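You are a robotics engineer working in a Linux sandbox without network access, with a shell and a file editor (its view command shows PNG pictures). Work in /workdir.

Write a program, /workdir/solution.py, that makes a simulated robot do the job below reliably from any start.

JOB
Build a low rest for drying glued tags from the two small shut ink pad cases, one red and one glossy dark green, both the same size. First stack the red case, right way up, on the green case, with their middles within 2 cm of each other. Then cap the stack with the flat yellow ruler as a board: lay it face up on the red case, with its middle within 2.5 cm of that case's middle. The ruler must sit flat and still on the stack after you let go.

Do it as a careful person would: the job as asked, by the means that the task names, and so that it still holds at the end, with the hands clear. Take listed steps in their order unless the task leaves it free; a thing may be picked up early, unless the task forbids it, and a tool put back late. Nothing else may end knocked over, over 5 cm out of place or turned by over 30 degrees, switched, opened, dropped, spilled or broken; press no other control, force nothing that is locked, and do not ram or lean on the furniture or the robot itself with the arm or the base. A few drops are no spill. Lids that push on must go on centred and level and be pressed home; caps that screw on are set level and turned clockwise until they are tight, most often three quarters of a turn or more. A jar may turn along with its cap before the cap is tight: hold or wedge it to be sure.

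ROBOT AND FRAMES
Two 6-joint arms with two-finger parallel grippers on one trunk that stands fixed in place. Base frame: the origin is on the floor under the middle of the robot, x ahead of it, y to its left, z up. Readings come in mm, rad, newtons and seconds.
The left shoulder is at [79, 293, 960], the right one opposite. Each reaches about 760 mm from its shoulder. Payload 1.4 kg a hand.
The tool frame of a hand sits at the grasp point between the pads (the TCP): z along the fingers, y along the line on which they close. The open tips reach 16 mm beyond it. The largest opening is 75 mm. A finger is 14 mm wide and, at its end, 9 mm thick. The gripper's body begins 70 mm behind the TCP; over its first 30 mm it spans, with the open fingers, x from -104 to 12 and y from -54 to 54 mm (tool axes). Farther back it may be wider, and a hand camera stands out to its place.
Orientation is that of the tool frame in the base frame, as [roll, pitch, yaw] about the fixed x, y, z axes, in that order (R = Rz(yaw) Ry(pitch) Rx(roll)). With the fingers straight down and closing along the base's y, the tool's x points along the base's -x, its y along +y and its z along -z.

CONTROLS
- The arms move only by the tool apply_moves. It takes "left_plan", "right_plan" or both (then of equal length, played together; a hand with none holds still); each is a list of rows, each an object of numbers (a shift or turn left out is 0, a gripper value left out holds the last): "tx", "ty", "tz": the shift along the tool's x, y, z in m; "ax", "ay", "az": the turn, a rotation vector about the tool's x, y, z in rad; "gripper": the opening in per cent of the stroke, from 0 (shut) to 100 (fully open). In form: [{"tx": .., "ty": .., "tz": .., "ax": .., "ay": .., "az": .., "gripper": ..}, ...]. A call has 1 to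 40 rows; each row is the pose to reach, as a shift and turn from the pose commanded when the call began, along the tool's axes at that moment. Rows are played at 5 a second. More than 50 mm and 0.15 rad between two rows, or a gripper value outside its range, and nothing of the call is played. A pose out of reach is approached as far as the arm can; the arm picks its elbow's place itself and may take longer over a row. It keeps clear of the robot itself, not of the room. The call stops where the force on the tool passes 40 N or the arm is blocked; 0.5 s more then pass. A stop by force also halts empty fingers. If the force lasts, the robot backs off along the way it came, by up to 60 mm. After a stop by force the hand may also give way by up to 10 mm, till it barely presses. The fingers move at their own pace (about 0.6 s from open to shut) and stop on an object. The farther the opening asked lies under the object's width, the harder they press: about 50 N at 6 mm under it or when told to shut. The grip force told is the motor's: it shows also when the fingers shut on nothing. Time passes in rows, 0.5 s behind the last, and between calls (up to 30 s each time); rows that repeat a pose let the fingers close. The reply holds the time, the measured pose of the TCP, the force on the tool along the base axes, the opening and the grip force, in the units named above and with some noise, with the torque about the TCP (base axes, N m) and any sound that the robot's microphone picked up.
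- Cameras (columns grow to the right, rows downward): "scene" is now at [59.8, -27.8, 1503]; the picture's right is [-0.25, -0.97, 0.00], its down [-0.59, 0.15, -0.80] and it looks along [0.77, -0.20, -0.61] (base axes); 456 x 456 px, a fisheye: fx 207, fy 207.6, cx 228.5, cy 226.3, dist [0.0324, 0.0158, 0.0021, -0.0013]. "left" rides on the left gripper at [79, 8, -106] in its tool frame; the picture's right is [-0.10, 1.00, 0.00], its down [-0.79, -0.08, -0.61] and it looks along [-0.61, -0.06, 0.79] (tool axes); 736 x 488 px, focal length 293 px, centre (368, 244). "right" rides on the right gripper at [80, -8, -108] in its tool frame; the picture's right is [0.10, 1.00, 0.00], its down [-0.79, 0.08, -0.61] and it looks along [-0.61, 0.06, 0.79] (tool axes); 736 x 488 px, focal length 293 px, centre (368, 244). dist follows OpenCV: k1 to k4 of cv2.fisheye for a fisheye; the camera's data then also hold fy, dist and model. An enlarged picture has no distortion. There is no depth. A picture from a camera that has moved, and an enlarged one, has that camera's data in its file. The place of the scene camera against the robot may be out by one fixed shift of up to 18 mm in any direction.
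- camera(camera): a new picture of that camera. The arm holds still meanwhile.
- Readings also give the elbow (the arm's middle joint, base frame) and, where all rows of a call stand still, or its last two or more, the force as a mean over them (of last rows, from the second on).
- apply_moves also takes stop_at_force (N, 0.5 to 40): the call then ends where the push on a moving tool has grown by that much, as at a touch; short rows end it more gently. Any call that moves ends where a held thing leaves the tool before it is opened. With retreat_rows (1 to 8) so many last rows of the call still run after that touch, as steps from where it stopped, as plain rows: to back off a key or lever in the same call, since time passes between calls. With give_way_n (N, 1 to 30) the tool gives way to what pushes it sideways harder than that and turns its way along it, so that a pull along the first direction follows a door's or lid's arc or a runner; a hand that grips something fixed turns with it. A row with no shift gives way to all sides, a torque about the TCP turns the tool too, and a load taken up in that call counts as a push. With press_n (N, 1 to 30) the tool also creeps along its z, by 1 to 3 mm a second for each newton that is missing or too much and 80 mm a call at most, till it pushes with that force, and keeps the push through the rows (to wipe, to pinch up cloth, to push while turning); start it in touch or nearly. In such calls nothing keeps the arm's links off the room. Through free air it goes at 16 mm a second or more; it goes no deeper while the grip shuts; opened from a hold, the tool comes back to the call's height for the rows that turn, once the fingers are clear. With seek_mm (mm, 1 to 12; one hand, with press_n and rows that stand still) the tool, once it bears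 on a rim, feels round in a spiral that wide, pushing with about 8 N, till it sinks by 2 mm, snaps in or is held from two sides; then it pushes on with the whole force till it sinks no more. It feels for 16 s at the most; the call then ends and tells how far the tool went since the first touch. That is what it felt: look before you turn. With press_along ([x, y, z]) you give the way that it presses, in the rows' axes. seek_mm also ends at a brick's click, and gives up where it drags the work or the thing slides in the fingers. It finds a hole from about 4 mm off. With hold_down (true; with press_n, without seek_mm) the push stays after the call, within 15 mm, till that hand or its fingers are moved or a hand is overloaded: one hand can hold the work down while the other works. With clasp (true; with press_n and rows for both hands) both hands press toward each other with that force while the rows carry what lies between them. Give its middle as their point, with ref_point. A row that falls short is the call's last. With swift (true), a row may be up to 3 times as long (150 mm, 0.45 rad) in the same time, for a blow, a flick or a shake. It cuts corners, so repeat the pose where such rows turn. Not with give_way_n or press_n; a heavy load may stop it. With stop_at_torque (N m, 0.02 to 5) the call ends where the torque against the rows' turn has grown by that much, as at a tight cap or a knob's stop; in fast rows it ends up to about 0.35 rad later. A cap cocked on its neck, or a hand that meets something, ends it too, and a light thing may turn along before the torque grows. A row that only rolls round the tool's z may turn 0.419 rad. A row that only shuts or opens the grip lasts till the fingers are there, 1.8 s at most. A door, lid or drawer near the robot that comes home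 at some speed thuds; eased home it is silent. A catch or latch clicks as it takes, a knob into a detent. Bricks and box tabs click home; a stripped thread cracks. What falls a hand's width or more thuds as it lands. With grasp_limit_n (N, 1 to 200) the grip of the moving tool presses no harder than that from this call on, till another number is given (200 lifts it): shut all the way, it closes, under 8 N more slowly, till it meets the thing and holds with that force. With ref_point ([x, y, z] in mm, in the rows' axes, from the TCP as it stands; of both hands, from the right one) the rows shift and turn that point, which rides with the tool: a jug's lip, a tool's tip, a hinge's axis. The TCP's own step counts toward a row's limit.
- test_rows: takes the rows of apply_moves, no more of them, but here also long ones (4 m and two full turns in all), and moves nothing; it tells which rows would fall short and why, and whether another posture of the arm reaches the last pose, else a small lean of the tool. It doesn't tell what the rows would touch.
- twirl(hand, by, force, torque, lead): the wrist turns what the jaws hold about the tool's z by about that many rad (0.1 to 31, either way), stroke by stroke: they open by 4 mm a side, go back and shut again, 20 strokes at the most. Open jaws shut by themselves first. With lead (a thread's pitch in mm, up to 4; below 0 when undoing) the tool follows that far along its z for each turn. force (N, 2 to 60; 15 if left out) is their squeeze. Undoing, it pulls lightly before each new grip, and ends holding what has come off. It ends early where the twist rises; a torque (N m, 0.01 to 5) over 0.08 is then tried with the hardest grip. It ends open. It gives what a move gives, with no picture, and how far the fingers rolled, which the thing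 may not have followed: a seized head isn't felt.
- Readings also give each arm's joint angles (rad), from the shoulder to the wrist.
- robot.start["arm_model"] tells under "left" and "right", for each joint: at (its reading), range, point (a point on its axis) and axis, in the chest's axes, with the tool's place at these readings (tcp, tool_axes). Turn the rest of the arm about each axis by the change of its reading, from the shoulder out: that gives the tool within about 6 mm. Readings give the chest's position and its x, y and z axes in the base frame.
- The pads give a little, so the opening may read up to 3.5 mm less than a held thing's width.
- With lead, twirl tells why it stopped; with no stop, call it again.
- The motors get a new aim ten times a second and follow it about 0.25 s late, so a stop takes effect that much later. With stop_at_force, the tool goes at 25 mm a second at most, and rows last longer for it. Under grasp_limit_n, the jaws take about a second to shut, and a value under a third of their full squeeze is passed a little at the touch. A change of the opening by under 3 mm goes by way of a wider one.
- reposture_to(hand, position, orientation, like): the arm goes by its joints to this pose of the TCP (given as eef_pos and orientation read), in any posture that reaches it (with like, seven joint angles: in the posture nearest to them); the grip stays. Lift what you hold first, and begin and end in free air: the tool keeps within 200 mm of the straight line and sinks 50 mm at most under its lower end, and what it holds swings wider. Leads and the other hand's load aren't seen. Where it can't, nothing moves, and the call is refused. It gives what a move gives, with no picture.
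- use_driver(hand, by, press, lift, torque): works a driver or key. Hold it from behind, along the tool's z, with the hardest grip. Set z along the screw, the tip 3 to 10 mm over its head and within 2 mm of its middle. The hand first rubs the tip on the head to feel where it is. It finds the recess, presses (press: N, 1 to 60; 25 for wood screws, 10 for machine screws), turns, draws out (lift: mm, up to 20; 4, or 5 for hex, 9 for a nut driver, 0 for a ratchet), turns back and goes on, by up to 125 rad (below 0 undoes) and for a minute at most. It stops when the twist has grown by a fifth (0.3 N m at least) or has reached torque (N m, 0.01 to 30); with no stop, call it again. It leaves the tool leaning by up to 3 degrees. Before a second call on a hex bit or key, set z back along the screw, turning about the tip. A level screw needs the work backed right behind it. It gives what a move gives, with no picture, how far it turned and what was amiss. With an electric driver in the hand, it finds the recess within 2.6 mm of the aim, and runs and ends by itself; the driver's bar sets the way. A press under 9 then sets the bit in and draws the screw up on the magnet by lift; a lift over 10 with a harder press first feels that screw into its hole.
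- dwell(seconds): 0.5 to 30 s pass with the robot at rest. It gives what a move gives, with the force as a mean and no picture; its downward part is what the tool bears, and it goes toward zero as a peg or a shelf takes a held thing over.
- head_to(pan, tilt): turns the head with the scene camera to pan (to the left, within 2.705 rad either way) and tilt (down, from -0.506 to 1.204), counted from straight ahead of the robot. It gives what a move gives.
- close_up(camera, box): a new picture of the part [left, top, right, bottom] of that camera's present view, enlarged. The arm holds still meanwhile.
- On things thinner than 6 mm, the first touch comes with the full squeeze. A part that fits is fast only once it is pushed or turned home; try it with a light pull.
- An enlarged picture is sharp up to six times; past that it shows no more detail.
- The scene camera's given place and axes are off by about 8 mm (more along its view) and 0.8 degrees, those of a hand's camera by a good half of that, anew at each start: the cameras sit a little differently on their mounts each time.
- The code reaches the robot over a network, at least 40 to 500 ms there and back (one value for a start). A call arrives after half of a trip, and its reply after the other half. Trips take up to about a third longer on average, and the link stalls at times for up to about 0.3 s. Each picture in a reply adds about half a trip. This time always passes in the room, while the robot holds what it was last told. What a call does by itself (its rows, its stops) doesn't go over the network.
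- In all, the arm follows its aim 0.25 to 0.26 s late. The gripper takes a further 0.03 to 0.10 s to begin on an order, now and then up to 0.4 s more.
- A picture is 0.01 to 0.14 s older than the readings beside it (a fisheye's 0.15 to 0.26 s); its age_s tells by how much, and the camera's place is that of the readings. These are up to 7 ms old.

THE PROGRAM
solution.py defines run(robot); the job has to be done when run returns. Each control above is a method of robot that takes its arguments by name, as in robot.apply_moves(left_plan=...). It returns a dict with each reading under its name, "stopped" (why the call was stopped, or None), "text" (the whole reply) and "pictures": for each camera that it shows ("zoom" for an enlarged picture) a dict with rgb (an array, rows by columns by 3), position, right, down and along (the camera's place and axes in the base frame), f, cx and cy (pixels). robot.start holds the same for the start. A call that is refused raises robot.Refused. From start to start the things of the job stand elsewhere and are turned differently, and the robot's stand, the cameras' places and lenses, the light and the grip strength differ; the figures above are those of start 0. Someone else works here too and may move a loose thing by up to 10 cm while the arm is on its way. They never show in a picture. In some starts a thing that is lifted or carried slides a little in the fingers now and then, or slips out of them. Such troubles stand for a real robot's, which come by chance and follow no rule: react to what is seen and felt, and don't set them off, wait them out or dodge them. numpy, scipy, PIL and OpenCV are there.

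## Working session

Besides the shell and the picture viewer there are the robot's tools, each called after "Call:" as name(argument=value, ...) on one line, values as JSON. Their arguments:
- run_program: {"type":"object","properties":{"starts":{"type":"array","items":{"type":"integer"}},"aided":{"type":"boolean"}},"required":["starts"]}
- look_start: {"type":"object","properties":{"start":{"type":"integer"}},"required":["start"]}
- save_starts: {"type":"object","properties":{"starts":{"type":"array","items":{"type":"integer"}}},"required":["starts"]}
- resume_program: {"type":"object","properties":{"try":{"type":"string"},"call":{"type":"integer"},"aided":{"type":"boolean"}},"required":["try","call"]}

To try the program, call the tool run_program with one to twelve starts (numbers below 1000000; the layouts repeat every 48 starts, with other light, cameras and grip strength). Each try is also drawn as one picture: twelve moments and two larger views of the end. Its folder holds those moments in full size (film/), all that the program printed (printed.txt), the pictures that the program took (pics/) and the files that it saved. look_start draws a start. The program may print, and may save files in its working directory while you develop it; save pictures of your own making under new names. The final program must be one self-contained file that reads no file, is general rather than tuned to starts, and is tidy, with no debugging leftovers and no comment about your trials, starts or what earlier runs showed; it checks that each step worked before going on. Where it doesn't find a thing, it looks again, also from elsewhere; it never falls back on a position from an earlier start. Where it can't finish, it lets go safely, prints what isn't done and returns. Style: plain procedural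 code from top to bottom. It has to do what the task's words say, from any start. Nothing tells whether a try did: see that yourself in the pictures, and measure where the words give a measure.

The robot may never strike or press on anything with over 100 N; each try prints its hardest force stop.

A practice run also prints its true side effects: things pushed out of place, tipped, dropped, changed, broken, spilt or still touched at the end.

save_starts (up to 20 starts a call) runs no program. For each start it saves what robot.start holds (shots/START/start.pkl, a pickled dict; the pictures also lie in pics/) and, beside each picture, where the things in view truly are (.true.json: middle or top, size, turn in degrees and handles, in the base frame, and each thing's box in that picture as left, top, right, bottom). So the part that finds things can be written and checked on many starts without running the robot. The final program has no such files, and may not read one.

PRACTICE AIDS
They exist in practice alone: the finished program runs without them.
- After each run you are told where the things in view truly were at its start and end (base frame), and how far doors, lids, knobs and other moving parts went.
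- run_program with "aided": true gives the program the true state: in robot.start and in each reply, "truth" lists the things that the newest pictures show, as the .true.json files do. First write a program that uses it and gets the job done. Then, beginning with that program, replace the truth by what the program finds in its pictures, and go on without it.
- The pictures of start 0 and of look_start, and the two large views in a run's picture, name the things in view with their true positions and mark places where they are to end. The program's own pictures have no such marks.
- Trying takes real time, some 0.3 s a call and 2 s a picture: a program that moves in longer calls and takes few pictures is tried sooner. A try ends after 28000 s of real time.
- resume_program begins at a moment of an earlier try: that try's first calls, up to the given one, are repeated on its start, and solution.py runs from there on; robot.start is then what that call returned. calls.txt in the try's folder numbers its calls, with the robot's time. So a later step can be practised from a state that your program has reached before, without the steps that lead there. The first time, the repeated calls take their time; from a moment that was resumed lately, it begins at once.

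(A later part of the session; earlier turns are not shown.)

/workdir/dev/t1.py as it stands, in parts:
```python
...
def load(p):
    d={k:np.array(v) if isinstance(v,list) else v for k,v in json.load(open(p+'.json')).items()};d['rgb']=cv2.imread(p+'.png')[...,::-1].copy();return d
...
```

```bash
cd /workdir/dev; cat p2_vision.py
```

```text
# ---------------------------------------------------------------- pictures

def lens_pose(picture):
    T = np.eye(4)
    T[:3] = np.column_stack([picture[key] for key in ("right", "down", "along", "position")])
    return T


def tool_reading(side, reply):
    return pose(reply[side + "_eef_pos"], Rotation.from_euler("xyz", reply[side + "_orientation"]).as_rotvec())


def camera_pose(view, error):
    """Pose of the view's camera under this estimate of the head's or the arm's error."""
    if view.camera == "scene":
        return view.read @ pose(error[3:], error[:3])
    return true_pose(view.camera, view.read, error) @ state.mount[view.camera]


def project(view, eye, points):
    """Pixels of points seen from the camera pose eye; what is behind the camera lands far outside."""
    local = (points - eye[:3, 3]) @ eye[:3, :3]
    return view.centre + view.f * local[..., :2] / np.maximum(local[..., 2:], 1.0)


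def sample(image, pixels):
    """Values of an image at an N x M x 2 array of pixels; 0 outside it."""
    return cv2.remap(image, np.clip(pixels, -9, 9999).astype(np.float32), None, cv2.INTER_LINEAR)


def on_plane(view, eye, pixels, height):
    rays = np.c_[(pixels - view.centre) / view.f, np.ones(len(pixels))] @ eye[:3, :3].T
    return eye[:2, 3] + rays[:, :2] * (height - eye[2, 3]) / np.minimum(rays[:, 2:], -1e-3)


def cover(view, eye, hulls, clear, pen=5):
    """Copy of the mask clear with the outlines of these convex point sets blanked."""
    clear = clear.copy()
    for points in hulls:
        share = np.linspace(0, 1, 17)[:, None, None, None]
        points = (points[:, None] * share + points[None] * (1 - share)).reshape(-1, 3)
        points = points[(points - eye[:3, 3]) @ eye[:3, 2] > 8]
        if len(points) > 2:
            outline = cv2.convexHull(np.rint(project(view, eye, points)).astype(np.int32))
            cv2.fillConvexPoly(clear, outline, 0)
            cv2.polylines(clear, [outline], True, 0, pen)
    return clear


def finger_points(points, opening, sign):
    return (points + [0, opening / 2, 0]) * [1, sign, 1]


def past_gripper(view, opening):
    hulls = [finger_points(FINGER_HULL, opening, sign) for sign in (-1, 1)] + [BODY_HULL]
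    return cover(view, state.mount[view.camera], hulls, np.ones(view.shape, np.float32))


def make_view(camera, picture):
    """Prepare a picture: where it was taken from, its colour measures, and which pixels show the room."""
    rgb = cv2.GaussianBlur(picture["rgb"].astype(np.float32), (0, 0), 0.8)
    view = SimpleNamespace(camera=camera, rgb=rgb, shape=rgb.shape[:2], f=picture["f"], read=lens_pose(picture),
                           centre=np.array([picture["cx"], picture["cy"]]), clear=np.ones(rgb.shape[:2], np.float32))
    if camera != "scene":
        view.read = view.read @ np.linalg.inv(state.given_mount[camera])
        view.clear = past_gripper(view, state.reply[camera + "_gripper_width"])
    rows, columns = np.nonzero(view.clear[::6, ::6])
    eye = camera_pose(view, state.error[camera])
    near = np.linalg.norm(on_plane(view, eye, 6.0 * np.c_[columns, rows], TABLE) - eye[:2, 3], axis=1) < 900
    logs = np.log(rgb + 10)
    tones = logs[6 * rows, 6 * columns][near if near.sum() > 50 else slice(None)]
    greyness = tones.mean(1) - 3 * np.ptp(tones, axis=1)
    r, g, b = cv2.split(logs - np.median(tones[greyness >= np.quantile(greyness, 0.6)], axis=0))
    view.light = (r + g + b) / 3
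    view.tint = {"red": r - g - 0.8 * np.maximum(g - b, 0), "green": 1.5 * (g - r),
                 "ruler": 0.7 * (g - b - 1.5 * np.abs(r - g - 0.1))}
    view.colour = {name: np.clip((tint - 0.12) / 0.3, 0, 1) for name, tint in view.tint.items()}
    view.dark = np.clip((-view.light - 0.45) / 0.4, 0, 1) * (1 - np.maximum(view.colour["red"], view.colour["green"]))
    around = cv2.medianBlur(cv2.resize(np.uint8(np.clip(128 + 100 * view.light, 0, 255)), None, fx=0.125, fy=0.125), 31)
    around = (cv2.resize(around, view.shape[::-1]).astype(np.float32) - 128) / 100
    view.glare = np.clip((view.light - around - 0.06) / 0.12, 0, 1)
    view.face = {name: np.minimum(colour + 0.7 * view.glare, 1) for name, colour in view.colour.items()}
    odd = (np.ptp([r, g, b], axis=0) > 0.16) | (np.abs(view.light - around) > 0.25)
    view.bare = 1 - cv2.medianBlur(np.uint8(odd), 5).astype(np.float32)
    return view


def hidden_by(view, eye, name, T, others):
    """Mask of the pixels in which this thing is not covered by the gripper or by a higher or nearer thing."""
    def rank(key, pose_):
        return pose_[2, 3] + SIZE[key][2] - 0.002 * gap_between(pose_, eye)
    hulls = [carry_points(other, corners(key)) for key, other in others.items()
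             if key != name and rank(key, other) > rank(name, T)]
    return cover(view, eye, hulls, view.clear)


# ---------------------------------------------------------------- rough search by colour

def sides(name):
    """Outward normal, direction, distance from the middle and half length of a thing's four sides."""
    length, width, _ = SIZE[name]
    x, y = np.eye(3)[:2]
    return [(x, y, length / 2, width / 2), (y, x, width / 2, length / 2),
            (-x, y, length / 2, width / 2), (-y, x, width / 2, length / 2)]


def top_points(name):
    length, width, height = SIZE[name]
    return np.array([[x, y, height] for x in np.linspace(3 - length / 2, length / 2 - 3, 2 + int(length / 15))
                     for y in np.linspace(3 - width / 2, width / 2 - 3, 1 + int(width / 15))])


def likeness(view, eye, name, poses, clear):
    """How well the picture's colours match the thing at each pose: near 1 for a full, clear view."""
    colour, dark, face = view.colour[name] * clear, view.dark * clear, view.face[name] * clear
    solid = face if name == "ruler" else np.maximum(face, dark)

    def mean(image, points):
        return sample(image, project(view, eye, carry_points(poses, points))).mean(1)

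    score = mean(face, top_points(name))
    towards = np.einsum("nij,ni->nj", poses[:, :3, :3], eye[:3, 3] - poses[:, :3, 3])
    walls, shown = 0, 1e-6
    for normal, along, distance, half in sides(name):
        line = normal * distance + np.linspace(3 - half, half - 3, 2 + int(half / 12))[:, None] * along
        facing = np.maximum(towards @ normal - distance, 0) * half
        score -= 0.2 * np.where(facing > 0, mean(solid, line + 5 * normal), mean(solid, line + 4 * normal + SIZE[name][2] * UP))
        if name != "ruler":
            past_ends = normal * distance + np.outer([-half - 5, half + 5], along) + 5 * UP
            walls += facing * (0.6 * mean(dark, line + 5 * UP) + 0.4 * mean(colour, line + 16 * UP) - 0.2 * mean(dark, past_ends))
            shown += facing
    return score if name == "ruler" else (score + walls / shown) / 2


def climb(view, eye, name, clear, start, reach, steps):
    """The likest level pose within reach (along, across, turn) of start, and its likeness."""
    best, reach = start, np.array(reach, float)
    for _ in range(3):
        along, across, turn = grid(*map(np.linspace, -reach, reach, steps))
        poses = best @ flat_pose(along, across, 0, turn)
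        scores = likeness(view, eye, name, poses, clear) - 1e-4 * gap_between(poses, start)
        best = poses[scores.argmax()]
        reach, steps = 1.5 * reach / (np.array(steps) - 1), (5, 5, 5)
    return scores.max(), best


def refine(view, eye, name, clear, start):
    """The likest pose close to start, and its likeness."""
    if name != "ruler":
        return climb(view, eye, name, clear, start, (30, 30, 9 * DEG), (9, 9, 3))
    _, start = climb(view, eye, name, clear, start, (30, 30, 9 * DEG), (3, 13, 11))
    shifts = np.arange(-80, 81, 4)
    poses = start @ flat_pose(shifts, 0, 0, 0)
    points = np.linspace([-0.5, 0, 1], [0.5, 0, 1], 79) * SIZE[name]
    gains = sample((view.face[name] - 0.72) * clear, project(view, eye, carry_points(poses, points))).mean(1)
    return climb(view, eye, name, clear, poses[np.argmax(gains - 1e-4 * np.abs(shifts))], (2, 2, 0.5 * DEG), (3, 3, 3))


def lifted(view, eye, name, clear, flat):
    """Poses in which a thing could rest that looks as if it lay on the table at flat, with their likeness."""
    found = []
    for height in np.arange(1 + 2 * len(BELOW[name])) * SIZE["red"][2] / 2:
        ray = eye[:3, 3] - flat[:3, 3]
        T = resting(name, pose(ray * height / ray[2]) @ flat)
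        if abs(T[2, 3] - TABLE - height) < 8:
            score, T = refine(view, eye, name, clear, T)
            found.append((score, resting(name, T)))
    return found


def search(view, eye, name, clear, near=None):
    """Likely poses of a thing, near a pose or anywhere in reach, with their likeness; best first."""
    mask = cv2.morphologyEx(np.uint8(view.colour[name] * clear > 0.5), cv2.MORPH_CLOSE, np.ones((5, 5), np.uint8))
    _, labels, stats, _ = cv2.connectedComponentsWithStats(mask)
    found, blobs = [], 0
    for label in 1 + np.argsort(-stats[1:, cv2.CC_STAT_AREA])[:25]:
        points = on_plane(view, eye, np.argwhere(labels == label)[:, ::-1], TABLE + SIZE[name][2])
        middle = np.median(points, axis=0)
        if near is None:
            wanted = blobs < 8 and min(np.linalg.norm(middle - shoulder[:2]) for shoulder in SHOULDER.values()) < 860
        else:
            wanted = blobs < 2 and np.linalg.norm(middle - near[:2, 3]) < 150 + SIZE[name][0] / 2
        if not wanted or len(points) < 12:
            continue
        blobs += 1
        if name == "ruler":
            axis = np.linalg.eigh(np.cov(points.T))[1][:, 1]
            start = flat_pose(*middle, TABLE, np.arctan2(axis[1], axis[0]))
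            found.append(climb(view, eye, name, clear, start, (140, 15, 6 * DEG), (29, 7, 7)))
        else:
            for yaw in (0, 60 * DEG, 120 * DEG):
                found.append(climb(view, eye, name, clear, flat_pose(*middle, TABLE, yaw), (40, 40, 24 * DEG), (11, 11, 5)))
    found = [item for score, T in found if score > 0.25 for item in lifted(view, eye, name, clear, T)]
    return sorted(found, key=lambda item: -item[0])


# ---------------------------------------------------------------- fine fit to edges

def ruler_outline(towards):
    """Edges of the ruler, whose rim is rounded, seen from this point of its own frame."""
    radius, edges = SIZE["ruler"][2] / 2, []
    for normal, along, distance, half in sides("ruler"):
        rim = normal * (distance - radius) + radius * UP
        out = normal * max(towards[2] - radius, 1.0) - UP * ((towards - rim) @ normal)
        out /= np.linalg.norm(out)
        if distance < half or out[2] < np.cos(18 * DEG):  # the far end can't be made out at a grazing angle
            edges.append((rim + radius * out + np.outer([3 - half, half - 3], along), -out, "rim", 0.4))
    return edges


def outline(name, towards):
    """Edges of a thing seen from this point of its own frame: (ends, way inward, look, play in mm)."""
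    if name == "ruler":
        return ruler_outline(towards)
    height = SIZE[name][2]
    edges, facing = [], []
    for index, (normal, along, distance, half) in enumerate(sides(name)):
        ends = normal * (distance - 0.2) + np.outer([3 - half, half - 3], along)
        slope = (towards @ normal - distance) / max(towards[2], 1.0)
        facing.append(slope > 0)
        if slope <= 0:
            if towards[2] > height + 0.12 * np.linalg.norm(towards[:2]):
                edges.append((ends + (height - 0.8) * UP, -normal, "top", 0.3))
        else:
            if index % 2 == 0:
                edges.append((ends + LID_RIM * UP, UP, "colour", 0.3))
            elif slope < 1.0:  # the lid has no rim on its hinge side, which may be either long side
                edges.append((ends + (LID_RIM + 3) * UP, UP, "colour", 0.3 + 3 * np.sin(np.arctan(slope))))
            if slope > 0.25:
                edges.append((ends - 0.3 * normal + 0.5 * UP, UP, "dark", 0.4))
    for index, (normal, _, distance, _) in enumerate(sides(name)):
        other, _, other_distance, _ = sides(name)[index - 1]
        if facing[index] != facing[index - 1]:
            corner = normal * (distance - 0.4) + other * (other_distance - 0.4)
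            inward = -other if facing[index] else -normal
            edges.append((corner + np.outer([2, height - 2], UP), inward, "dark", 0.6))
    return edges


def edge_samples(view, eye, ends, T, clear, count):
    """Points of an edge, and their pixels, spread evenly over what the picture shows of it; None if that is too little."""
    points = ends[0] + np.linspace(0, 1, 300)[:, None] * (ends[1] - ends[0])
    pixels = project(view, eye, carry_points(T, points))
    inside = (pixels > 3).all(1) & (pixels < np.array(view.shape[::-1]) - 4).all(1)
    shown = inside & (sample(clear, pixels[None])[0] > 0.99)
    length = np.cumsum(shown * np.linalg.norm(np.gradient(pixels, axis=0), axis=1))
    if shown.mean() < 0.1 or length[-1] < 9:
        return None
    chosen = np.searchsorted(length, (np.arange(count) + 0.5) / count * length[-1])
    return points[chosen], pixels[chosen]


def find_edge(view, eye, name, edge, T, clear, radius):
    """Look for an edge within radius pixels of where it should be.

    Gives None if it is out of sight, else a record whose pixels are None if nothing is there.
    """
    ends, inward, look, play = edge
    count = 24
    samples = edge_samples(view, eye, ends, T, clear, count)
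    if samples is None:
        return None
    points, pixels = samples
    run = pixels[-1] - pixels[0]
    share = (pixels - pixels[0]) @ run / (run @ run)
    normal = np.array([run[1], -run[0]]) / np.linalg.norm(run)
    if (project(view, eye, carry_points(T, points[:1] + inward))[0] - pixels[0]) @ normal > 0:
        normal = -normal
    record = SimpleNamespace(name=name, normal=normal, pixels=None)

    offsets = np.arange(-radius - 4, radius + 5)
    across = np.clip(pixels[:, None] + offsets[:, None] * normal, 0, np.array(view.shape[::-1]) - 1)

    def slope(image):
        return np.gradient(sample(image, across), axis=1)

    if look == "dark":
        strength = np.maximum(slope(view.light), 0) / 0.15
    elif look == "rim":
        strength = np.maximum(np.maximum(-slope(np.minimum(view.tint[name], 0.4)) / 0.05, -1.5 * slope(view.face[name])), 0)
    else:
        strength = np.maximum(-slope(view.tint[name]), 0) / 0.1
        if look == "top":
            strength += 1.5 * np.maximum(-slope(view.glare), 0)
    lean = int(min(1.5 * radius, 0.15 * np.linalg.norm(run))) + 1
    middle, skew = np.meshgrid(np.arange(4, len(offsets) - 4), np.arange(-lean, lean + 1), indexing="ij")
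    lines = np.clip(np.rint(middle[..., None] + skew[..., None] * (share - 0.5)).astype(int), 0, len(offsets) - 1)
    rows = np.arange(count)
    scores = (strength / (1 + strength))[rows, lines].mean(-1) * (1 - 0.3 * (offsets[middle] / (radius + 1)) ** 2)
    line = lines[np.unravel_index(scores.argmax(), scores.shape)]
    strong = strength[rows, line] > 0.25
    if strong.sum() < count / 3:
        return record

    window = np.clip(line[:, None] + np.arange(-3, 4), 0, len(offsets) - 1)
    change = slope(view.rgb)[rows[:, None], window]
    change = (change * change.sum(1, keepdims=True)).sum(-1)
    change = np.maximum(change - 0.35 * change.max(1, keepdims=True), 0) + 1e-9
    found = (change * offsets[window]).sum(1) / change.sum(1)
    weights = strong.astype(float)
    scatter = 0.4 + (look == "rim") * 0.1 * view.f / ((carry_points(T, points) - eye[:3, 3]) @ eye[:3, 2])
    for _ in range(3):
        coefficients = np.polyfit(share, found, 1, w=weights)
        weights = strong / np.hypot(1, (np.polyval(coefficients, share) - found) / scatter)
    pair = np.nonzero(weights > 0.4)[0]
    if len(pair) >= count / 3:
        pair = pair[[len(pair) // 8, -1 - len(pair) // 8]]
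        record.points = points[pair]
        record.pixels = pixels[pair] + np.polyval(coefficients, share[pair])[:, None] * normal
        record.play = 0.25 + play * view.f / ((carry_points(T, record.points) - eye[:3, 3]) @ eye[:3, 2])
    return record


def misfit(view, eye, T, record):
    return (project(view, eye, carry_points(T, record.points)) - record.pixels) @ record.normal / record.play


def solve(groups_of, x, scale):
    """Robust least squares from x on; gives the solution and its covariance.

    groups_of gives pairs of residuals and their tolerance. A group far beyond its tolerance,
    such as a wrong edge or a thing that was moved, pulls only weakly.
    """
    def residuals(values):
        return np.concatenate([part for part, _ in groups_of(values)])

    for turn in range(15):
        if turn % 5 == 0:
            base = residuals(x)
            slopes = np.column_stack([residuals(x + step) - base for step in np.diag(1e-4 * scale)]) / 1e-4
        groups = groups_of(x)
        weights = np.concatenate([np.full(len(part), 1 / (1 + part @ part / tolerance ** 2)) for part, tolerance in groups])
        inverse = np.linalg.inv(slopes.T * weights @ slopes + 1e-6 * np.eye(len(x)))
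        x = x - scale * (inverse @ (slopes.T * weights) @ np.concatenate([part for part, _ in groups]))
    return x, inverse * np.outer(scale, scale)


def fit(view, eye_of, start, error, covariance, things, others, radii):
    """Fit the camera's error and the things' poses to the edges in the view.

    The error begins at start and is expected at error, within covariance; its new estimate and
    covariance are returned. Each thing has a pose T to begin at, an expected pose and a spread.
    It gets its fitted T, and the numbers of its edges that are in sight and that match.
    """
    whiten = np.linalg.cholesky(np.linalg.inv(covariance)).T
    names, count = list(things), len(error)
    free = {name: np.nonzero(things[name].spread)[0] for name in names}
    cuts = np.cumsum([count] + [len(free[name]) for name in names])[:-1]
    x, scale = [start], [np.sqrt(np.diag(covariance))]
    for name in names:
        offset = np.linalg.inv(things[name].expected) @ things[name].T
        x.append(np.r_[offset[:3, 3], rotvec_of(offset)][free[name]])
        scale.append(things[name].spread[free[name]])
    x, scale = np.concatenate(x), np.concatenate(scale)

    def unpack(values):
        parts = np.split(values, cuts)
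        poses = {}
        for name, part in zip(names, parts[1:]):
            step = np.zeros(6)
            step[free[name]] = part
            poses[name] = things[name].expected @ pose(step[:3], step[3:])
        return eye_of(parts[0]), poses

    def groups_of(values):
        eye, poses = unpack(values)
        return ([(whiten @ (values[:count] - error), np.inf)]
                + [(part, 2.0) for part in np.split(values / scale, cuts)[1:]]
                + [(misfit(view, eye, poses[r.name], r), max(2.0, radius / 1.5)) for r in seen])

    for radius in radii:
        eye, poses = unpack(x)
        records = []
        for name in names:
            clear = hidden_by(view, eye, name, poses[name], {**others, **poses})
            cases = [carry_points(T, corners(key)) for key, T in {**others, **poses}.items() if key not in (name, "ruler")]
            apart = cover(view, eye, cases, clear)
            for edge in outline(name, (np.linalg.inv(poses[name]) @ eye)[:3, 3]):
                records.append(find_edge(view, eye, name, edge, poses[name], apart if edge[2] == "dark" else clear, radius))
        records = [record for record in records if record is not None]
        seen = [record for record in records if record.pixels is not None]
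        x, spread = solve(groups_of, x, scale)
    eye, poses = unpack(x)
    for name in names:
        thing = things[name]
        thing.T = poses[name]
        thing.in_sight = sum(record.name == name for record in records)
        thing.matched = sum(r.name == name and np.abs(misfit(view, eye, thing.T, r)).max() < 2.2 for r in seen)
    return x[:count], spread[:count, :count]


def calibrate_mount(view):
    """Find where the hand's camera really sits from the outline of the fingers; tells whether that worked."""
    side, opening = view.camera, state.reply[view.camera + "_gripper_width"]
    edges = [(finger_points(edge[:2], opening, sign), edge[2] * [1, sign, 1], "dark", 0.1)
             for edge in FINGER_EDGES for sign in (-1, 1)]
    spread = np.array([4, 4, 10, 0.002, 0.002, 0.002])
    x, everywhere = np.zeros(6), np.ones(view.shape, np.float32)

    def mount(values):
        return state.given_mount[side] @ pose(values[:3], values[3:])

    def groups_of(values):
        return [(values / spread, np.inf)] + [(misfit(view, mount(values), np.eye(4), r), radius) for r in seen]

    for radius in (24, 12, 5, 3):
        records = [find_edge(view, mount(x), None, edge, np.eye(4), everywhere, radius) for edge in edges[2 * (radius > 12):]]
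        seen = [record for record in records if record is not None and record.pixels is not None]
        x, _ = solve(groups_of, x, spread)
    good = sum(np.abs(misfit(view, mount(x), np.eye(4), record)).max() < 2 for record in seen) >= 6
    if good:
        state.mount[side] = mount(x)
    return good


# ---------------------------------------------------------------- finding things

def lying(T, last):
    """A thing to be fitted from T on, that was last seen at the pose last, or never."""
    if last is not None and abs(wrap(heading(T) - heading(last))) > np.pi / 2:
        T = T @ flat_pose(0, 0, 0, np.pi)
    give = 0.0 if is_level(T) else 1.0
    if last is not None and is_level(T) == is_level(last) and abs(T[2, 3] - last[2, 3]) <= 4 * give + 0.01:
        expected, shift, turn = last, 5.0, 1.2 * DEG
    else:
        expected, shift, turn = T, 30.0, 15 * DEG
    return SimpleNamespace(T=T, expected=expected, spread=np.array([shift, shift, 3 * give, 4 * DEG * give, 3 * DEG * give, turn]))


def merit(view, eye, name, thing, others):
    """Rating of a fitted thing by its edges and by the colours of what shows of it: 0 if it isn't there."""
    clear = hidden_by(view, eye, name, thing.T, others)
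    shown = sample(clear, project(view, eye, carry_points(thing.T, top_points(name)))[None]).mean()
    stayed = thing.spread[0] < 10 and gap_between(thing.T, thing.expected) < 12
    if thing.matched < max(2 if stayed else 3, 0.6 * thing.in_sight) or shown < 0.4 and not stayed:
        return 0.0
    inside = clear > cover(view, eye, [carry_points(thing.T, corners(name))], clear, 1)
    colour = view.colour[name][inside]
    solid = np.maximum.reduce([colour, 0.8 * view.glare[inside], view.dark[inside] * (name != "ruler")])
    thing.dbg = (colour.mean(), solid.mean())
    if len(colour) < 40 or colour.mean() < 0.08 or solid.mean() < 0.5:
        return 0.0
    return (thing.matched / thing.in_sight + solid.mean()) / 2


def read_face(view, eye, others):
    """Note which way up the ruler lies, if enough of it shows: only its face bears dark marks."""
    T = state.things["ruler"]
    x, y = np.meshgrid(np.arange(-148.0, 149), np.arange(-13.5, 14, 3))
    pixels = project(view, eye, carry_points(T, np.stack([x, y, 0 * x + SIZE["ruler"][2]], -1)))
    shown = sample(hidden_by(view, eye, "ruler", T, others) * view.colour["ruler"], pixels) > 0.3
    shown = cv2.erode(np.uint8(shown), np.ones((1, 15), np.uint8)) > 0
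    if shown.mean() > 0.4:
        marks = cv2.morphologyEx(sample(view.light, pixels), cv2.MORPH_BLACKHAT, np.ones((1, 11), np.uint8))
        note('face', view.camera, np.quantile(marks[shown], 0.97), shown.mean())
        state.face_up = np.quantile(marks[shown], 0.97) > 0.06


def all_poses(view):
    """Where the things are believed to be as the view was taken."""
    poses = dict(state.things)
    if state.held:
        side = state.held.side
        read = view.read if view.camera == side else tool_reading(side, state.reply)
        poses[state.held.name] = true_pose(side, read, state.error[side]) @ state.held.T
    return poses


def locate(view, name, guesses=None):
    """Find a thing in the view, and correct the camera's pose by it and by the other things in sight.

    Without guesses it is sought where it was last seen and then round about. Tells whether it was found.
    """
    camera, others = view.camera, all_poses(view)
    error, covariance = state.error[camera], state.covariance[camera]
    last = others.pop(name, None)

    def eye_of(values):
        return camera_pose(view, values)

    def candidates():
        eye = eye_of(error)
        clear = hidden_by(view, eye, name, guesses[0] if guesses else last, others)
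        if last is not None:
            yield last
        for T in guesses or [last]:
            yield refine(view, eye, name, clear, T)[1]
        if not guesses:
            yield from (T for score, T in search(view, eye, name, clear, last)[:4] if score > 0.2)

    best = SimpleNamespace(merit=0.0)
    for T in candidates():
        thing = lying(T, last)
        thing.error, _ = fit(view, eye_of, error, error, covariance, {name: thing}, others, (10, 5, 3))
        thing.merit = merit(view, eye_of(thing.error), name, thing, others)
        plausible = (abs(resting(name, thing.T)[2, 3] - thing.T[2, 3]) < 7
                     and (thing.error - error) @ np.linalg.solve(covariance, thing.error - error) < 40)
        if plausible and thing.merit > best.merit + 0.03:
            best = thing
        if best.merit > 0.85:
            break
    if not best.merit:
        return False

    things, eye = {name: best}, eye_of(best.error)
    others[name] = best.T
    for key, T in state.things.items():
        if key != name:
            score, start = climb(view, eye, key, hidden_by(view, eye, key, T, others), T, (24, 24, 4 * DEG), (9, 9, 5))
            things[key] = lying(start if score > 0.5 else T, T)
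    start = best.error
    while True:
        new_error, new_covariance = fit(view, eye_of, start, error, covariance, things, others, (5, 3))
        poor = [key for key in things if not merit(view, eye_of(new_error), key, things[key], others)]
        if not poor:
            break
        if poor == [name] and len(things) == 1:
            return False
        things = {key: thing for key, thing in things.items() if key == name or key not in poor and name not in poor}
    state.error[camera], state.covariance[camera] = new_error, new_covariance
    state.things.update({key: thing.T for key, thing in things.items()})
    state.seen.update(key for key, thing in things.items() if key == name or thing.matched >= 3)
    if name == "ruler":
        read_face(view, eye_of(new_error), others)
    return True


def likest_hold(view, name, T):
    """The pose, turned and slid from T in the fingers, at which the held thing covers most of its colour."""
    eye, everywhere = state.mount[view.camera], np.ones(view.shape, np.float32)
    gain = (view.colour[name] + view.face[name] - 1) * view.clear
    if name == "red":
        gain = np.maximum(gain, view.dark * view.clear - 0.5)
    pad = np.array([0, 0, TIP_REACH - 3 if name == "ruler" else 0])

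    def covered(option):
        return -(gain * cover(view, eye, [carry_points(option, corners(name))], everywhere, 1)).sum()

    for angles in (np.arange(-24, 25, 3), np.arange(-2, 3)):
        T = max((turn_about(pad, [0, angle * DEG, 0]) @ T for angle in sorted(angles, key=abs)), key=covered)
    return T


def check_hold(view):
    """Measure where the held thing sits in the fingers now; tells whether it shows there."""
    held = state.held
    spread = np.array([10 if held.name == "red" else 0, 1.5, 6, 1.5 * DEG, 6 * DEG, 1.5 * DEG])
    bare = SimpleNamespace(**{**vars(view), "clear": np.ones_like(view.clear) if held.name == "red" else view.clear})
    for start in (held.T, likest_hold(view, held.name, held.taken))[held.name == "ruler":]:
        thing = SimpleNamespace(T=start, expected=start, spread=spread)
        fit(bare, lambda values: state.mount[held.side] @ pose(values), np.zeros(3), np.zeros(3), 0.01 * np.eye(3),
            {held.name: thing}, {}, (20, 10, 5, 3) if held.name == "red" else (12, 6, 4))
        if thing.matched >= max(2, 0.55 * thing.in_sight):
            held.T = thing.T
            return True
    return False
```

```bash
cd /workdir/dev; cat dbg.py mk.sh s.sh fin.py n.sh two.sh; ls; ls ..
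```

```text
# ---- development harness
import pickle as _pk, time as _time
np.set_printoptions(suppress=True,linewidth=200,precision=1)
_LOG=[];_NOTES=[]
def note(*a): _NOTES.append(f'[{len(_LOG)-1}] '+' '.join(f'{x:.2f}' if isinstance(x,float) else str(x) for x in a))
class _Rec:
    def __init__(s,r): s.r=r;s.start=r.start;s.Refused=r.Refused;_LOG.append(('start',{},r.start))
    def __getattr__(s,n):
        def f(**k):
            r=getattr(s.r,n)(**k);_LOG.append((n,k,r))
            if n=='apply_moves' and r['stopped']: note('STOPPED',r['stopped'])
            if n=='camera' and 'truth' in r and k['camera']!='scene':
                T=r['truth'];T=T['things'] if isinstance(T,dict) else T
                note('   truth',' | '.join(f"{t['name'][:5]} {t['centre']} {t.get('yaw',t.get('now'))} {t.get('tilt','')}" for t in T if t['name'] in('ink pad','ruler') or 'pad lid' in t['name'] and abs(t['now'])>0.5))
            return r
        return f
_SNAP=[]
import copy as _cp
def _state():
    d={k:_cp.deepcopy(v) for k,v in vars(state).items() if k not in('robot','reply','head_picture','wide')}
    d['reply']={k:v for k,v in state.reply.items() if k!='pictures'};return d
_locate=locate
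def locate(view,name,guesses=None):
    bef=_state();old=dict(state.things);t=_time.time();ok=_locate(view,name,guesses);e=state.error[view.camera]
    k=max(i for i,l in enumerate(_LOG) if l[2].get('pictures'))
    mv=''
    if ok and name in old: d=np.linalg.inv(old[name])@state.things[name];mv=f'moved {d[:2,3]} {heading(d)/DEG:.1f}'
    note('look',view.camera,name,ok,(f'{state.things[name][:3,3]} {heading(state.things[name])/DEG:.0f}' if ok else ''),mv,'lean %.0f'%(np.arccos(min(state.things[name][2,2],1))/DEG) if ok and not is_level(state.things[name]) else '','err',e[:-3]/DEG,e[-3:],'%.1fs'%(_time.time()-t))
    _SNAP.append((k,name,ok,camera_pose(view,e),all_poses(view),bef,view.camera,guesses))
    return ok
_check=check_hold
def check_hold(view):
    bef=_state();old=state.held.T;ok=_check(view);d=np.linalg.inv(old)@state.held.T
    k=max(i for i,l in enumerate(_LOG) if l[2].get('pictures'));note('hold',ok,d[:3,3],rotvec_of(d)/DEG)
    _SNAP.append((k,'held',ok,camera_pose(view,state.error[view.camera]),all_poses(view),bef,view.camera,None))
    return ok
_run=run
def run(robot):
    try: _run(_Rec(robot))
    finally:
        if getattr(robot,'replay',0) is not True: _pk.dump(_LOG,open('log.pkl','wb'))
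        _pk.dump(_SNAP,open('snap.pkl','wb'));open('notes.txt','w').write('\n'.join(_NOTES)+'\n')
def describe(p):
    g=p.grip;tilt=np.arctan2(-g[2,0],-g[2,2]);d=np.array([np.cos(heading(g)),np.sin(heading(g))])
    return f'{p.side} cost {p.cost:.1f} tilt {tilt/DEG:.0f} back {-g[:2,3]@d-TIP_REACH*np.sin(tilt):.0f} final {p.final} goal {p.goal[:3,3]} {heading(p.goal)/DEG:.0f}'
#!/bin/bash
cd /workdir/dev; cat p1_geometry.py p2_vision.py p3_motion.py "$@" > ../solution.py
#!/bin/bash
# s.sh RUN : only the unusual events and plans of each start of a run
for d in $(ls -d /workdir/runs/$1*/ | sort -V); do echo "== $(basename $d)"; 
sed 's/\.0,/,/g; s/\.0\]/]/g; s/  */ /g; s/\[ /[/g; s/ \]/]/g; s/ err .*//' $d/notes.txt | python3 -c "
import sys,re
out=[];lastplan=None
for l in sys.stdin:
    l=l.strip();m=re.search(r'moved \[(\S+) (\S+)\] (\S+)',l);h=re.search(r'hold True \[(\S+) (\S+) (\S+)\] \[(\S+) (\S+) (\S+)\]',l)
    if ' plan ' in l: lastplan=l;continue
    if ' down ' in l:
        v=[float(x) for x in re.search(r'\[[^\]]*\] down[^\[]*\[([^\]]*)\]',l).group(1).split()]
        out.append(re.sub(r' goal.*','',lastplan.split('plan ')[1]).replace('final True','').replace('final False','ASIDE')+' '+re.sub(r'(\] down[^\]]*\]).*',r'\1',l))
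    elif re.search('False|LOST|STOPPED|RESET|lean|NOTE',l) and not re.search('lower|rise|truth',l) or 'SURVEY' in l and '$2'!='' : out.append(l[:130])
    elif m and (abs(float(m[1]))+abs(float(m[2]))>12 or abs(float(m[3]))>5): out.append(l)
    elif h and (max(abs(float(x)) for x in h.groups())>4): out.append(l)
print('\n'.join(out))
"; done
# true final state of each start of a run, from the last truth in its log
import pickle,sys,glob,numpy as np,re
for d in [d for a in sys.argv[1:] for d in sorted(glob.glob(f'../runs/{a}*'),key=lambda s:int(s.split('start')[1]))]:
    L=pickle.load(open(d+'/log.pkl','rb'));last={};fz=0
    for l in L:
        r=l[2]
        for s in('left','right'):
            if s+'_contact_force' in r: fz=max(fz,np.linalg.norm(r[s+'_contact_force']))
        if 'truth' in r:
            T=r['truth'];T=T['things'] if isinstance(T,dict) else T
            p=[t for t in T if t['name']=='ink pad']
            if len(p)==2: last['pads']=sorted(p,key=lambda t:t['centre'][2])
            for t in T:
                if t['name']=='ruler': last['ruler']=t
    if not last: print(d[8:],'maxF %.0f'%fz);continue
    g,r=last['pads'];u=last['ruler'];gap=lambda a,b:np.hypot(*(np.array(a['centre'])-b['centre'])[:2])
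    ok=gap(g,r)<20 and gap(r,u)<25 and r['centre'][2]==788 and u['centre'][2] in(801,802) and u['tilt']<2 and r['tilt']<2
    print(d[8:],'OK ' if ok else 'BAD','red %.0f z%.0f t%s'%(gap(g,r),r['centre'][2],r['tilt']),'ruler %.0f z%.0f t%s'%(gap(r,u),u['centre'][2],u['tilt']),'maxF %.0f'%fz,len(L))
#!/bin/bash
# n.sh RUN [from] [to] [all]
f=$(ls -d /workdir/runs/$1*|head -1)/notes.txt
awk -v a=${2:-0} -v b=${3:-9999} '{k=substr($1,2)+0; if(k>=a&&k<=b)print}' $f | sed 's/ink p //g; s/\.0,/,/g; s/\.0\]/]/g; s/  */ /g; s/\[ /[/g; s/ \]/]/g; s/ [0-9.]*s$//' | if [ -z "$4" ]; then grep -vE ' lower | truth | rise ' | sed 's/ err .*//'; else cat; fi | cut -c1-140 | head -${N:-70}
#!/bin/bash
# two.sh "RUN CALL name" ... : side-by-side look.py pictures
i=0; for a in "$@"; do python look.py $a | cut -c1-220; cp ../pics/a.png /tmp/two$i.png; i=$((i+1)); done
python - $i <<'P'
import cv2,numpy as np,sys
n=int(sys.argv[1]);I=[cv2.resize(cv2.imread(f'/tmp/two{i}.png'),(750,500),interpolation=cv2.INTER_AREA) for i in range(n)]
if n%2: I.append(I[0]*0)
cv2.imwrite('/workdir/pics/a.png',np.vstack([np.hstack(I[i:i+2]) for i in range(0,len(I),2)]))
P
ba.pkl
ba.py
ba2.py
base.py
dbg.py
e1.py
e2.py
e3.py
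e4.py
e5.py
e6.py
e7.py
ef.py
em.py
face.py
fin.py
fit_005_start0.pkl
fit_005_start12.pkl
fm.pkl
fm.py
fm2.py
fr.py
ims.pkl
kin.py
look.py
low.py
mk.sh
n.sh
ov.py
p1_geometry.py
p2_old.txt
p2_vision.py
p3_motion.py
p4_plan.py
p5_job.py
pl.py
reach.py
reg.py
replay.py
s.sh
show.py
t.py
t1.py
two.sh
v1.py
dev
pics
runs
shots
solution.py
start0
summ.py
```

```bash
cd /workdir/dev; ./n.sh 017_start4 0 75 all | grep -vE ' lower | rise ' | cut -c1-170; ls ../runs/017_start4 ../runs/017_start4/film
```

```text
[6] face scene 0.17527696 1.00
[6] look scene ruler True [448.6 231.1 760.] -139 err [-0.4 0.2 -0.2] [-0.9 3. 11.4]
[7] look scene red True [585.5 -117.8 760.] 54 err [-0.3 0.4 -0.3] [-1.4 2.7 9.7]
[8] look scene green True [676.4 16.3 760.] 153 err [-0.4 0.4 -0.3] [-1.4 1.6 9.2]
[8] SURVEY [] gaps [162.2, 374.7]
[8] plan right cost 1.8 tilt 50 back 13 final True goal [676.4 16.3 780.] 28
[10] truth [598, -129, 768] -126.0 0 | [689, 5, 768] -28.0 0 | ruler [462, 217, 761] -139.0 0
[10] look right red True [584.3 -117.6 760.] 54 moved [-0.3 0.9] -0.4 err [0.4 1.3 0.9 -2.8] [-8.4 12.8 -3.3]
[12] truth [598, -129, 768] -126.0 0 | [689, 5, 768] -28.0 0 | ruler [462, 217, 761] -139.0 0
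[12] look right red True [584.7 -117.9 760.] 54 moved [-0. -0.6] -0.1 err [0.5 1.7 1.1 -3.] [-6.3 14.4 0.3]
[12] plan right cost 1.8 tilt 50 back 13 final True goal [677.4 16.7 780.] 27
[14] truth [598, -129, 768] -126.0 0 | [689, 5, 768] -28.0 0 | ruler [462, 217, 761] -139.0 0
[14] look right red True [584.8 -117.9 760.] 54 moved [0.1 -0.1] -0.1 err [0.5 1.7 1.2 -3.1] [-6.6 15.3 0.1]
[23] truth [598, -129, 768] -126.0 0 | [689, 5, 768] -28.0 0 | ruler [462, 217, 761] -139.0 0
[23] look right red True [584.2 -116.9 760.] 54 moved [0.5 1.1] -0.0 err [0.5 1.7 1.2 -3.1] [-6.3 14.9 -0.2]
[23] down False True [0.5 1. 0.4] [-1. 0.2 0.6]
[24] width 55.10
[25] truth [599, -130, 768] -125.0 0 | [689, 5, 768] -28.0 0 | ruler [462, 217, 761] -139.0 0
[25] hold True [-1.5 -0.2 0.6] [0.2 -0.9 0.1]
[30] truth [604, -134, 785] -126.0 29 | [689, 5, 768] -28.0 0 | ruler [462, 217, 761] -139.0 0 | red i [597, -129, 808] 29.8 
[30] hold False [0. -0. 0.] [-0. -0. -0.]
[30] plan right cost 0.7 tilt 49 back 13 final True goal [677.2 16.4 780.] 27
[32] truth [639, 56, 796] -152.0 34 | [711, 31, 768] -65.0 0 | ruler [462, 217, 761] -139.0 0 | red i [635, 65, 822] 35.4 
[32] hold True [2.3 -1. 39.7] [-2.5 -106.6 -3.7]
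[32] look right green True [698.5 42.2 760.] 115 moved [-6.9 -32.8] -37.8 err [0.4 2.1 0.9 -3.3] [-5.8 15.2 -2.]
[32] plan right cost 10.6 tilt 49 back 13 final False goal [540. 40. 760.] 0
[34] truth [557, 24, 775] -180.0 14 | [715, 21, 768] -58.0 0 | ruler [462, 217, 761] -139.0 0 | red i [558, 28, 793] 16.4 
[34] hold True [-0.5 -0. -0.2] [-0.2 -1. -0.4]
[42] down True [-4.2 -1.8 -9.2]
[44] truth [561, 30, 768] -180.0 0 | [715, 21, 768] -58.0 0 | ruler [462, 217, 761] -139.0 0 | red i [561, 31, 779] 2.3 
[44] hold True [-1. 0.1 -0.2] [0.2 -0.5 -0.]
[51] truth [561, 28, 768] -179.0 0 | [715, 21, 768] -58.0 0 | ruler [462, 217, 761] -139.0 0 | red i [561, 30, 779] 2.1 
[51] look right red True [545.8 41.3 760.] -0 moved [-2. 1.4] 3.5 err [0.1 2.3 1.2 -2.9] [-6.6 19.3 -3.7]
[56] face scene 0.17857328 1.00
[56] look scene ruler True [447.8 229.7 760.] -139 moved [0.2 -1.1] -0.0 err [-0.4 0.3 -0.3] [-0.6 1.9 9.7]
[57] look scene green True [700.4 32.4 760.] 121 moved [0.8 -1.] 2.6 err [-0.4 0.4 -0.1] [-2.3 2.6 10.3]
[57] SURVEY [] gaps [153.5, 214.2]
[57] plan left cost 1.9 tilt 50 back 13 final True goal [700.4 32.4 780.] -24
[59] truth [561, 28, 768] -179.0 0 | [715, 21, 768] -58.0 0 | ruler [462, 217, 761] -139.0 0 | red i [561, 30, 779] 2.1 
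[59] look left red True [546.4 40.6 760.] -0 moved [-0.7 0.8] 0.2 err [0.1 0.3 0.8 3.1] [-9.2 19. -3.3]
[61] truth [561, 28, 768] -179.0 0 | [715, 21, 768] -58.0 0 | ruler [462, 217, 761] -139.0 0 | red i [561, 30, 779] 2.1 
[61] look left red True [547.4 40.9 760.] -0 moved [1. 0.3] -0.2 err [0.3 0.4 0.4 3.6] [-11.1 14.7 -3.8]
[61] plan left cost 3.1 tilt 50 back 22 final True goal [700.8 30.9 780.] -24
[63] truth [561, 28, 768] -179.0 0 | [715, 21, 768] -58.0 0 | ruler [462, 217, 761] -139.0 0 | red i [561, 30, 779] 2.1 
[63] look left red True [547.5 41.8 760.] 0 moved [0.1 0.9] 0.3 err [0.2 0.4 0.5 3.4] [-11.1 14.8 -4.3]
../runs/017_start4:
calls.txt
film
film.png
log.pkl
notes.txt
pics
printed.txt
snap.pkl
solution.py

../runs/017_start4/film:
00_0s.png
01_16s.png
02_33s.png
03_56s.png
04_74s.png
05_86s.png
06_108s.png
07_129s.png
08_154s.png
09_188s.png
10_223s.png
11_243s.png
```

```bash
cd /workdir/dev; python - <<'P'
import pickle
L=pickle.load(open('../runs/017_start4/log.pkl','rb'))
import json
T=L[0][2]['truth'];print(json.dumps(T)[:2500])
for i,l in enumerate(L):
    if 'truth' in l[2] and l[2].get('pictures'):
        T=l[2]['truth'];T=T['things'] if isinstance(T,dict) else T
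        print(i,[(t['name'][:7],t['now']) for t in T if 'pad lid' in t['name']],end='; ')
P
./two.sh "017_start4 25 held" "017_start4 30 held" "017_start4 32 held" "017_start4 44 held"
```

```text
[{"name": "ink pad", "centre": [598.0, -129.0, 768.0], "size": [78.0, 56.0, 16.0], "yaw": -126.0, "tilt": 0, "foot_top_z": [760.0, 776.0]}, {"name": "ink pad", "centre": [689.0, 5.0, 768.0], "size": [78.0, 56.0, 16.0], "yaw": -28.0, "tilt": 0, "foot_top_z": [760.0, 776.0]}, {"name": "ruler", "centre": [462.0, 217.0, 761.0], "size": [312.0, 34.0, 3.0], "yaw": -139.0, "tilt": 0, "foot_top_z": [760.0, 763.0]}, {"name": "card scrap", "centre": [481.0, 361.0, 760.0], "size": [27.0, 66.0, 0.0], "yaw": -31.0, "tilt": 0, "foot_top_z": [760.0, 760.0]}, {"name": "gift tag", "centre": [371.0, 470.0, 760.0], "size": [70.0, 38.0, 0.0], "yaw": 53.0, "tilt": 0, "foot_top_z": [760.0, 760.0]}, {"name": "red ink pad lid", "centre": [596.0, -128.0, 778.0], "handles": [[575.0, -113.0, 777.0]], "moves": "turns", "axis": [0.58, 0.81, 0.0], "pivot": [621.0, -146.0, 774.0], "now": -0.0, "shut_open": [0.0, 150.0]}, {"name": "patterned paper strip", "centre": [672.0, 245.0, 761.0], "corners": [[714.0, 239.0, 760.0], [645.0, 278.0, 760.0], [630.0, 252.0, 760.0], [699.0, 212.0, 760.0]], "top_z": 762.0}, {"name": "green ink pad lid", "centre": [688.0, 3.0, 778.0], "handles": [[676.0, -20.0, 777.0]], "moves": "turns", "axis": [-0.89, 0.46, 0.0], "pivot": [702.0, 30.0, 774.0], "now": -0.0, "shut_open": [0.0, 150.0]}]
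0 [('red ink', -0.0), ('green i', -0.0)]; 4 []; 5 []; 6 []; 7 []; 8 []; 10 [('red ink', -0.0), ('green i', -0.0)]; 12 [('red ink', -0.0), ('green i', -0.0)]; 14 [('red ink', -0.0), ('green i', -0.0)]; 23 [('red ink', -0.0), ('green i', -0.0)]; 25 [('red ink', -0.0), ('green i', -0.0)]; 30 [('red ink', 29.8), ('green i', -0.0)]; 32 [('red ink', 35.4), ('green i', -0.0)]; 34 [('red ink', 16.4), ('green i', -0.0)]; 44 [('red ink', 2.3), ('green i', -0.0)]; 51 [('red ink', 2.1), ('green i', -0.0)]; 54 []; 55 []; 56 []; 57 []; 59 [('red ink', 2.1), ('green i', -0.0)]; 61 [('red ink', 2.1), ('green i', -0.0)]; 63 [('red ink', 2.1), ('green i', -0.0)]; 73 [('red ink', 2.1), ('green i', -0.0)]; 75 [('red ink', 1.7), ('green i', -0.0)]; 80 [('red ink', 1.7), ('green i', -0.0)]; 82 [('red ink', 1.6), ('green i', -0.0)]; 84 [('red ink', 1.6), ('green i', -0.0)]; 95 [('red ink', 1.6), ('green i', -0.0)]; 102 [('red ink', 1.4), ('green i', -0.0)]; 105 []; 106 []; 107 []; 108 []; 110 [('green i', -0.0), ('red ink', 1.4)]; 112 [('green i', -0.0), ('red ink', 1.4)]; 123 [('green i', -0.0), ('red ink', 1.4)]; 125 [('green i', -0.0), ('red ink', 1.4)]; 130 [('green i', -0.0), ('red ink', 1.4)]; 132 [('red ink', -0.0), ('green i', -0.0)]; 134 [('red ink', -0.0), ('green i', -0.0)]; 144 [('red ink', -0.0), ('green i', -0.0)]; 151 [('red ink', -0.0), ('green i', -0.0)]; 154 []; 155 []; 156 []; fit [] [ 0. -0.  0.]
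   red [-2.6 -0.2 28.7] -0.1 4 4 like 0.47 merit 0.96 [0.4000000059604645, 0.9100000262260437] col[0.  0.1] dar[-0.1 -0.1] dar[ 0.8 -0.7] dar[ 1.  -0.9]
held True
fit [] [-0.  0.  0.]
   red [-1.1 -0.  27.3] 0.8 2 4 like 0.11 merit 0.00 0 col[-0.3  0.4] dar:no dar[ 1.1 -1.3] dar[ 0.5 -0.2]
fit [] [0. 0. 0.]
   red [13.3 -1.2 18.3] 0.6 2 4 like -0.01 merit 0.00 0 col:no dar[-0.2  0.1] dar:no dar[ 1.3 -1.5]
held False
fit [] [ 0. -0.  0.]
   red [-33.9  -1.    4.3] 3.2 4 4 like -0.03 merit 0.90 [0.11999999731779099, 0.7900000214576721] top[ 0.1 -0.1] top[ 0.1 -0.1] top[-0.1  0.1] top[ 0.1 -0.5]
held True
fit [] [-0.  0. -0.]
   red [-33.5  -1.    5.8] 3.5 3 5 like -0.10 merit 0.68 [0.12999999523162842, 0.7699999809265137] col:no top[-0.  0.] top[ 0.2 -0.6] top[ 0.1 -0.1] dar:- dar:-
held True
```

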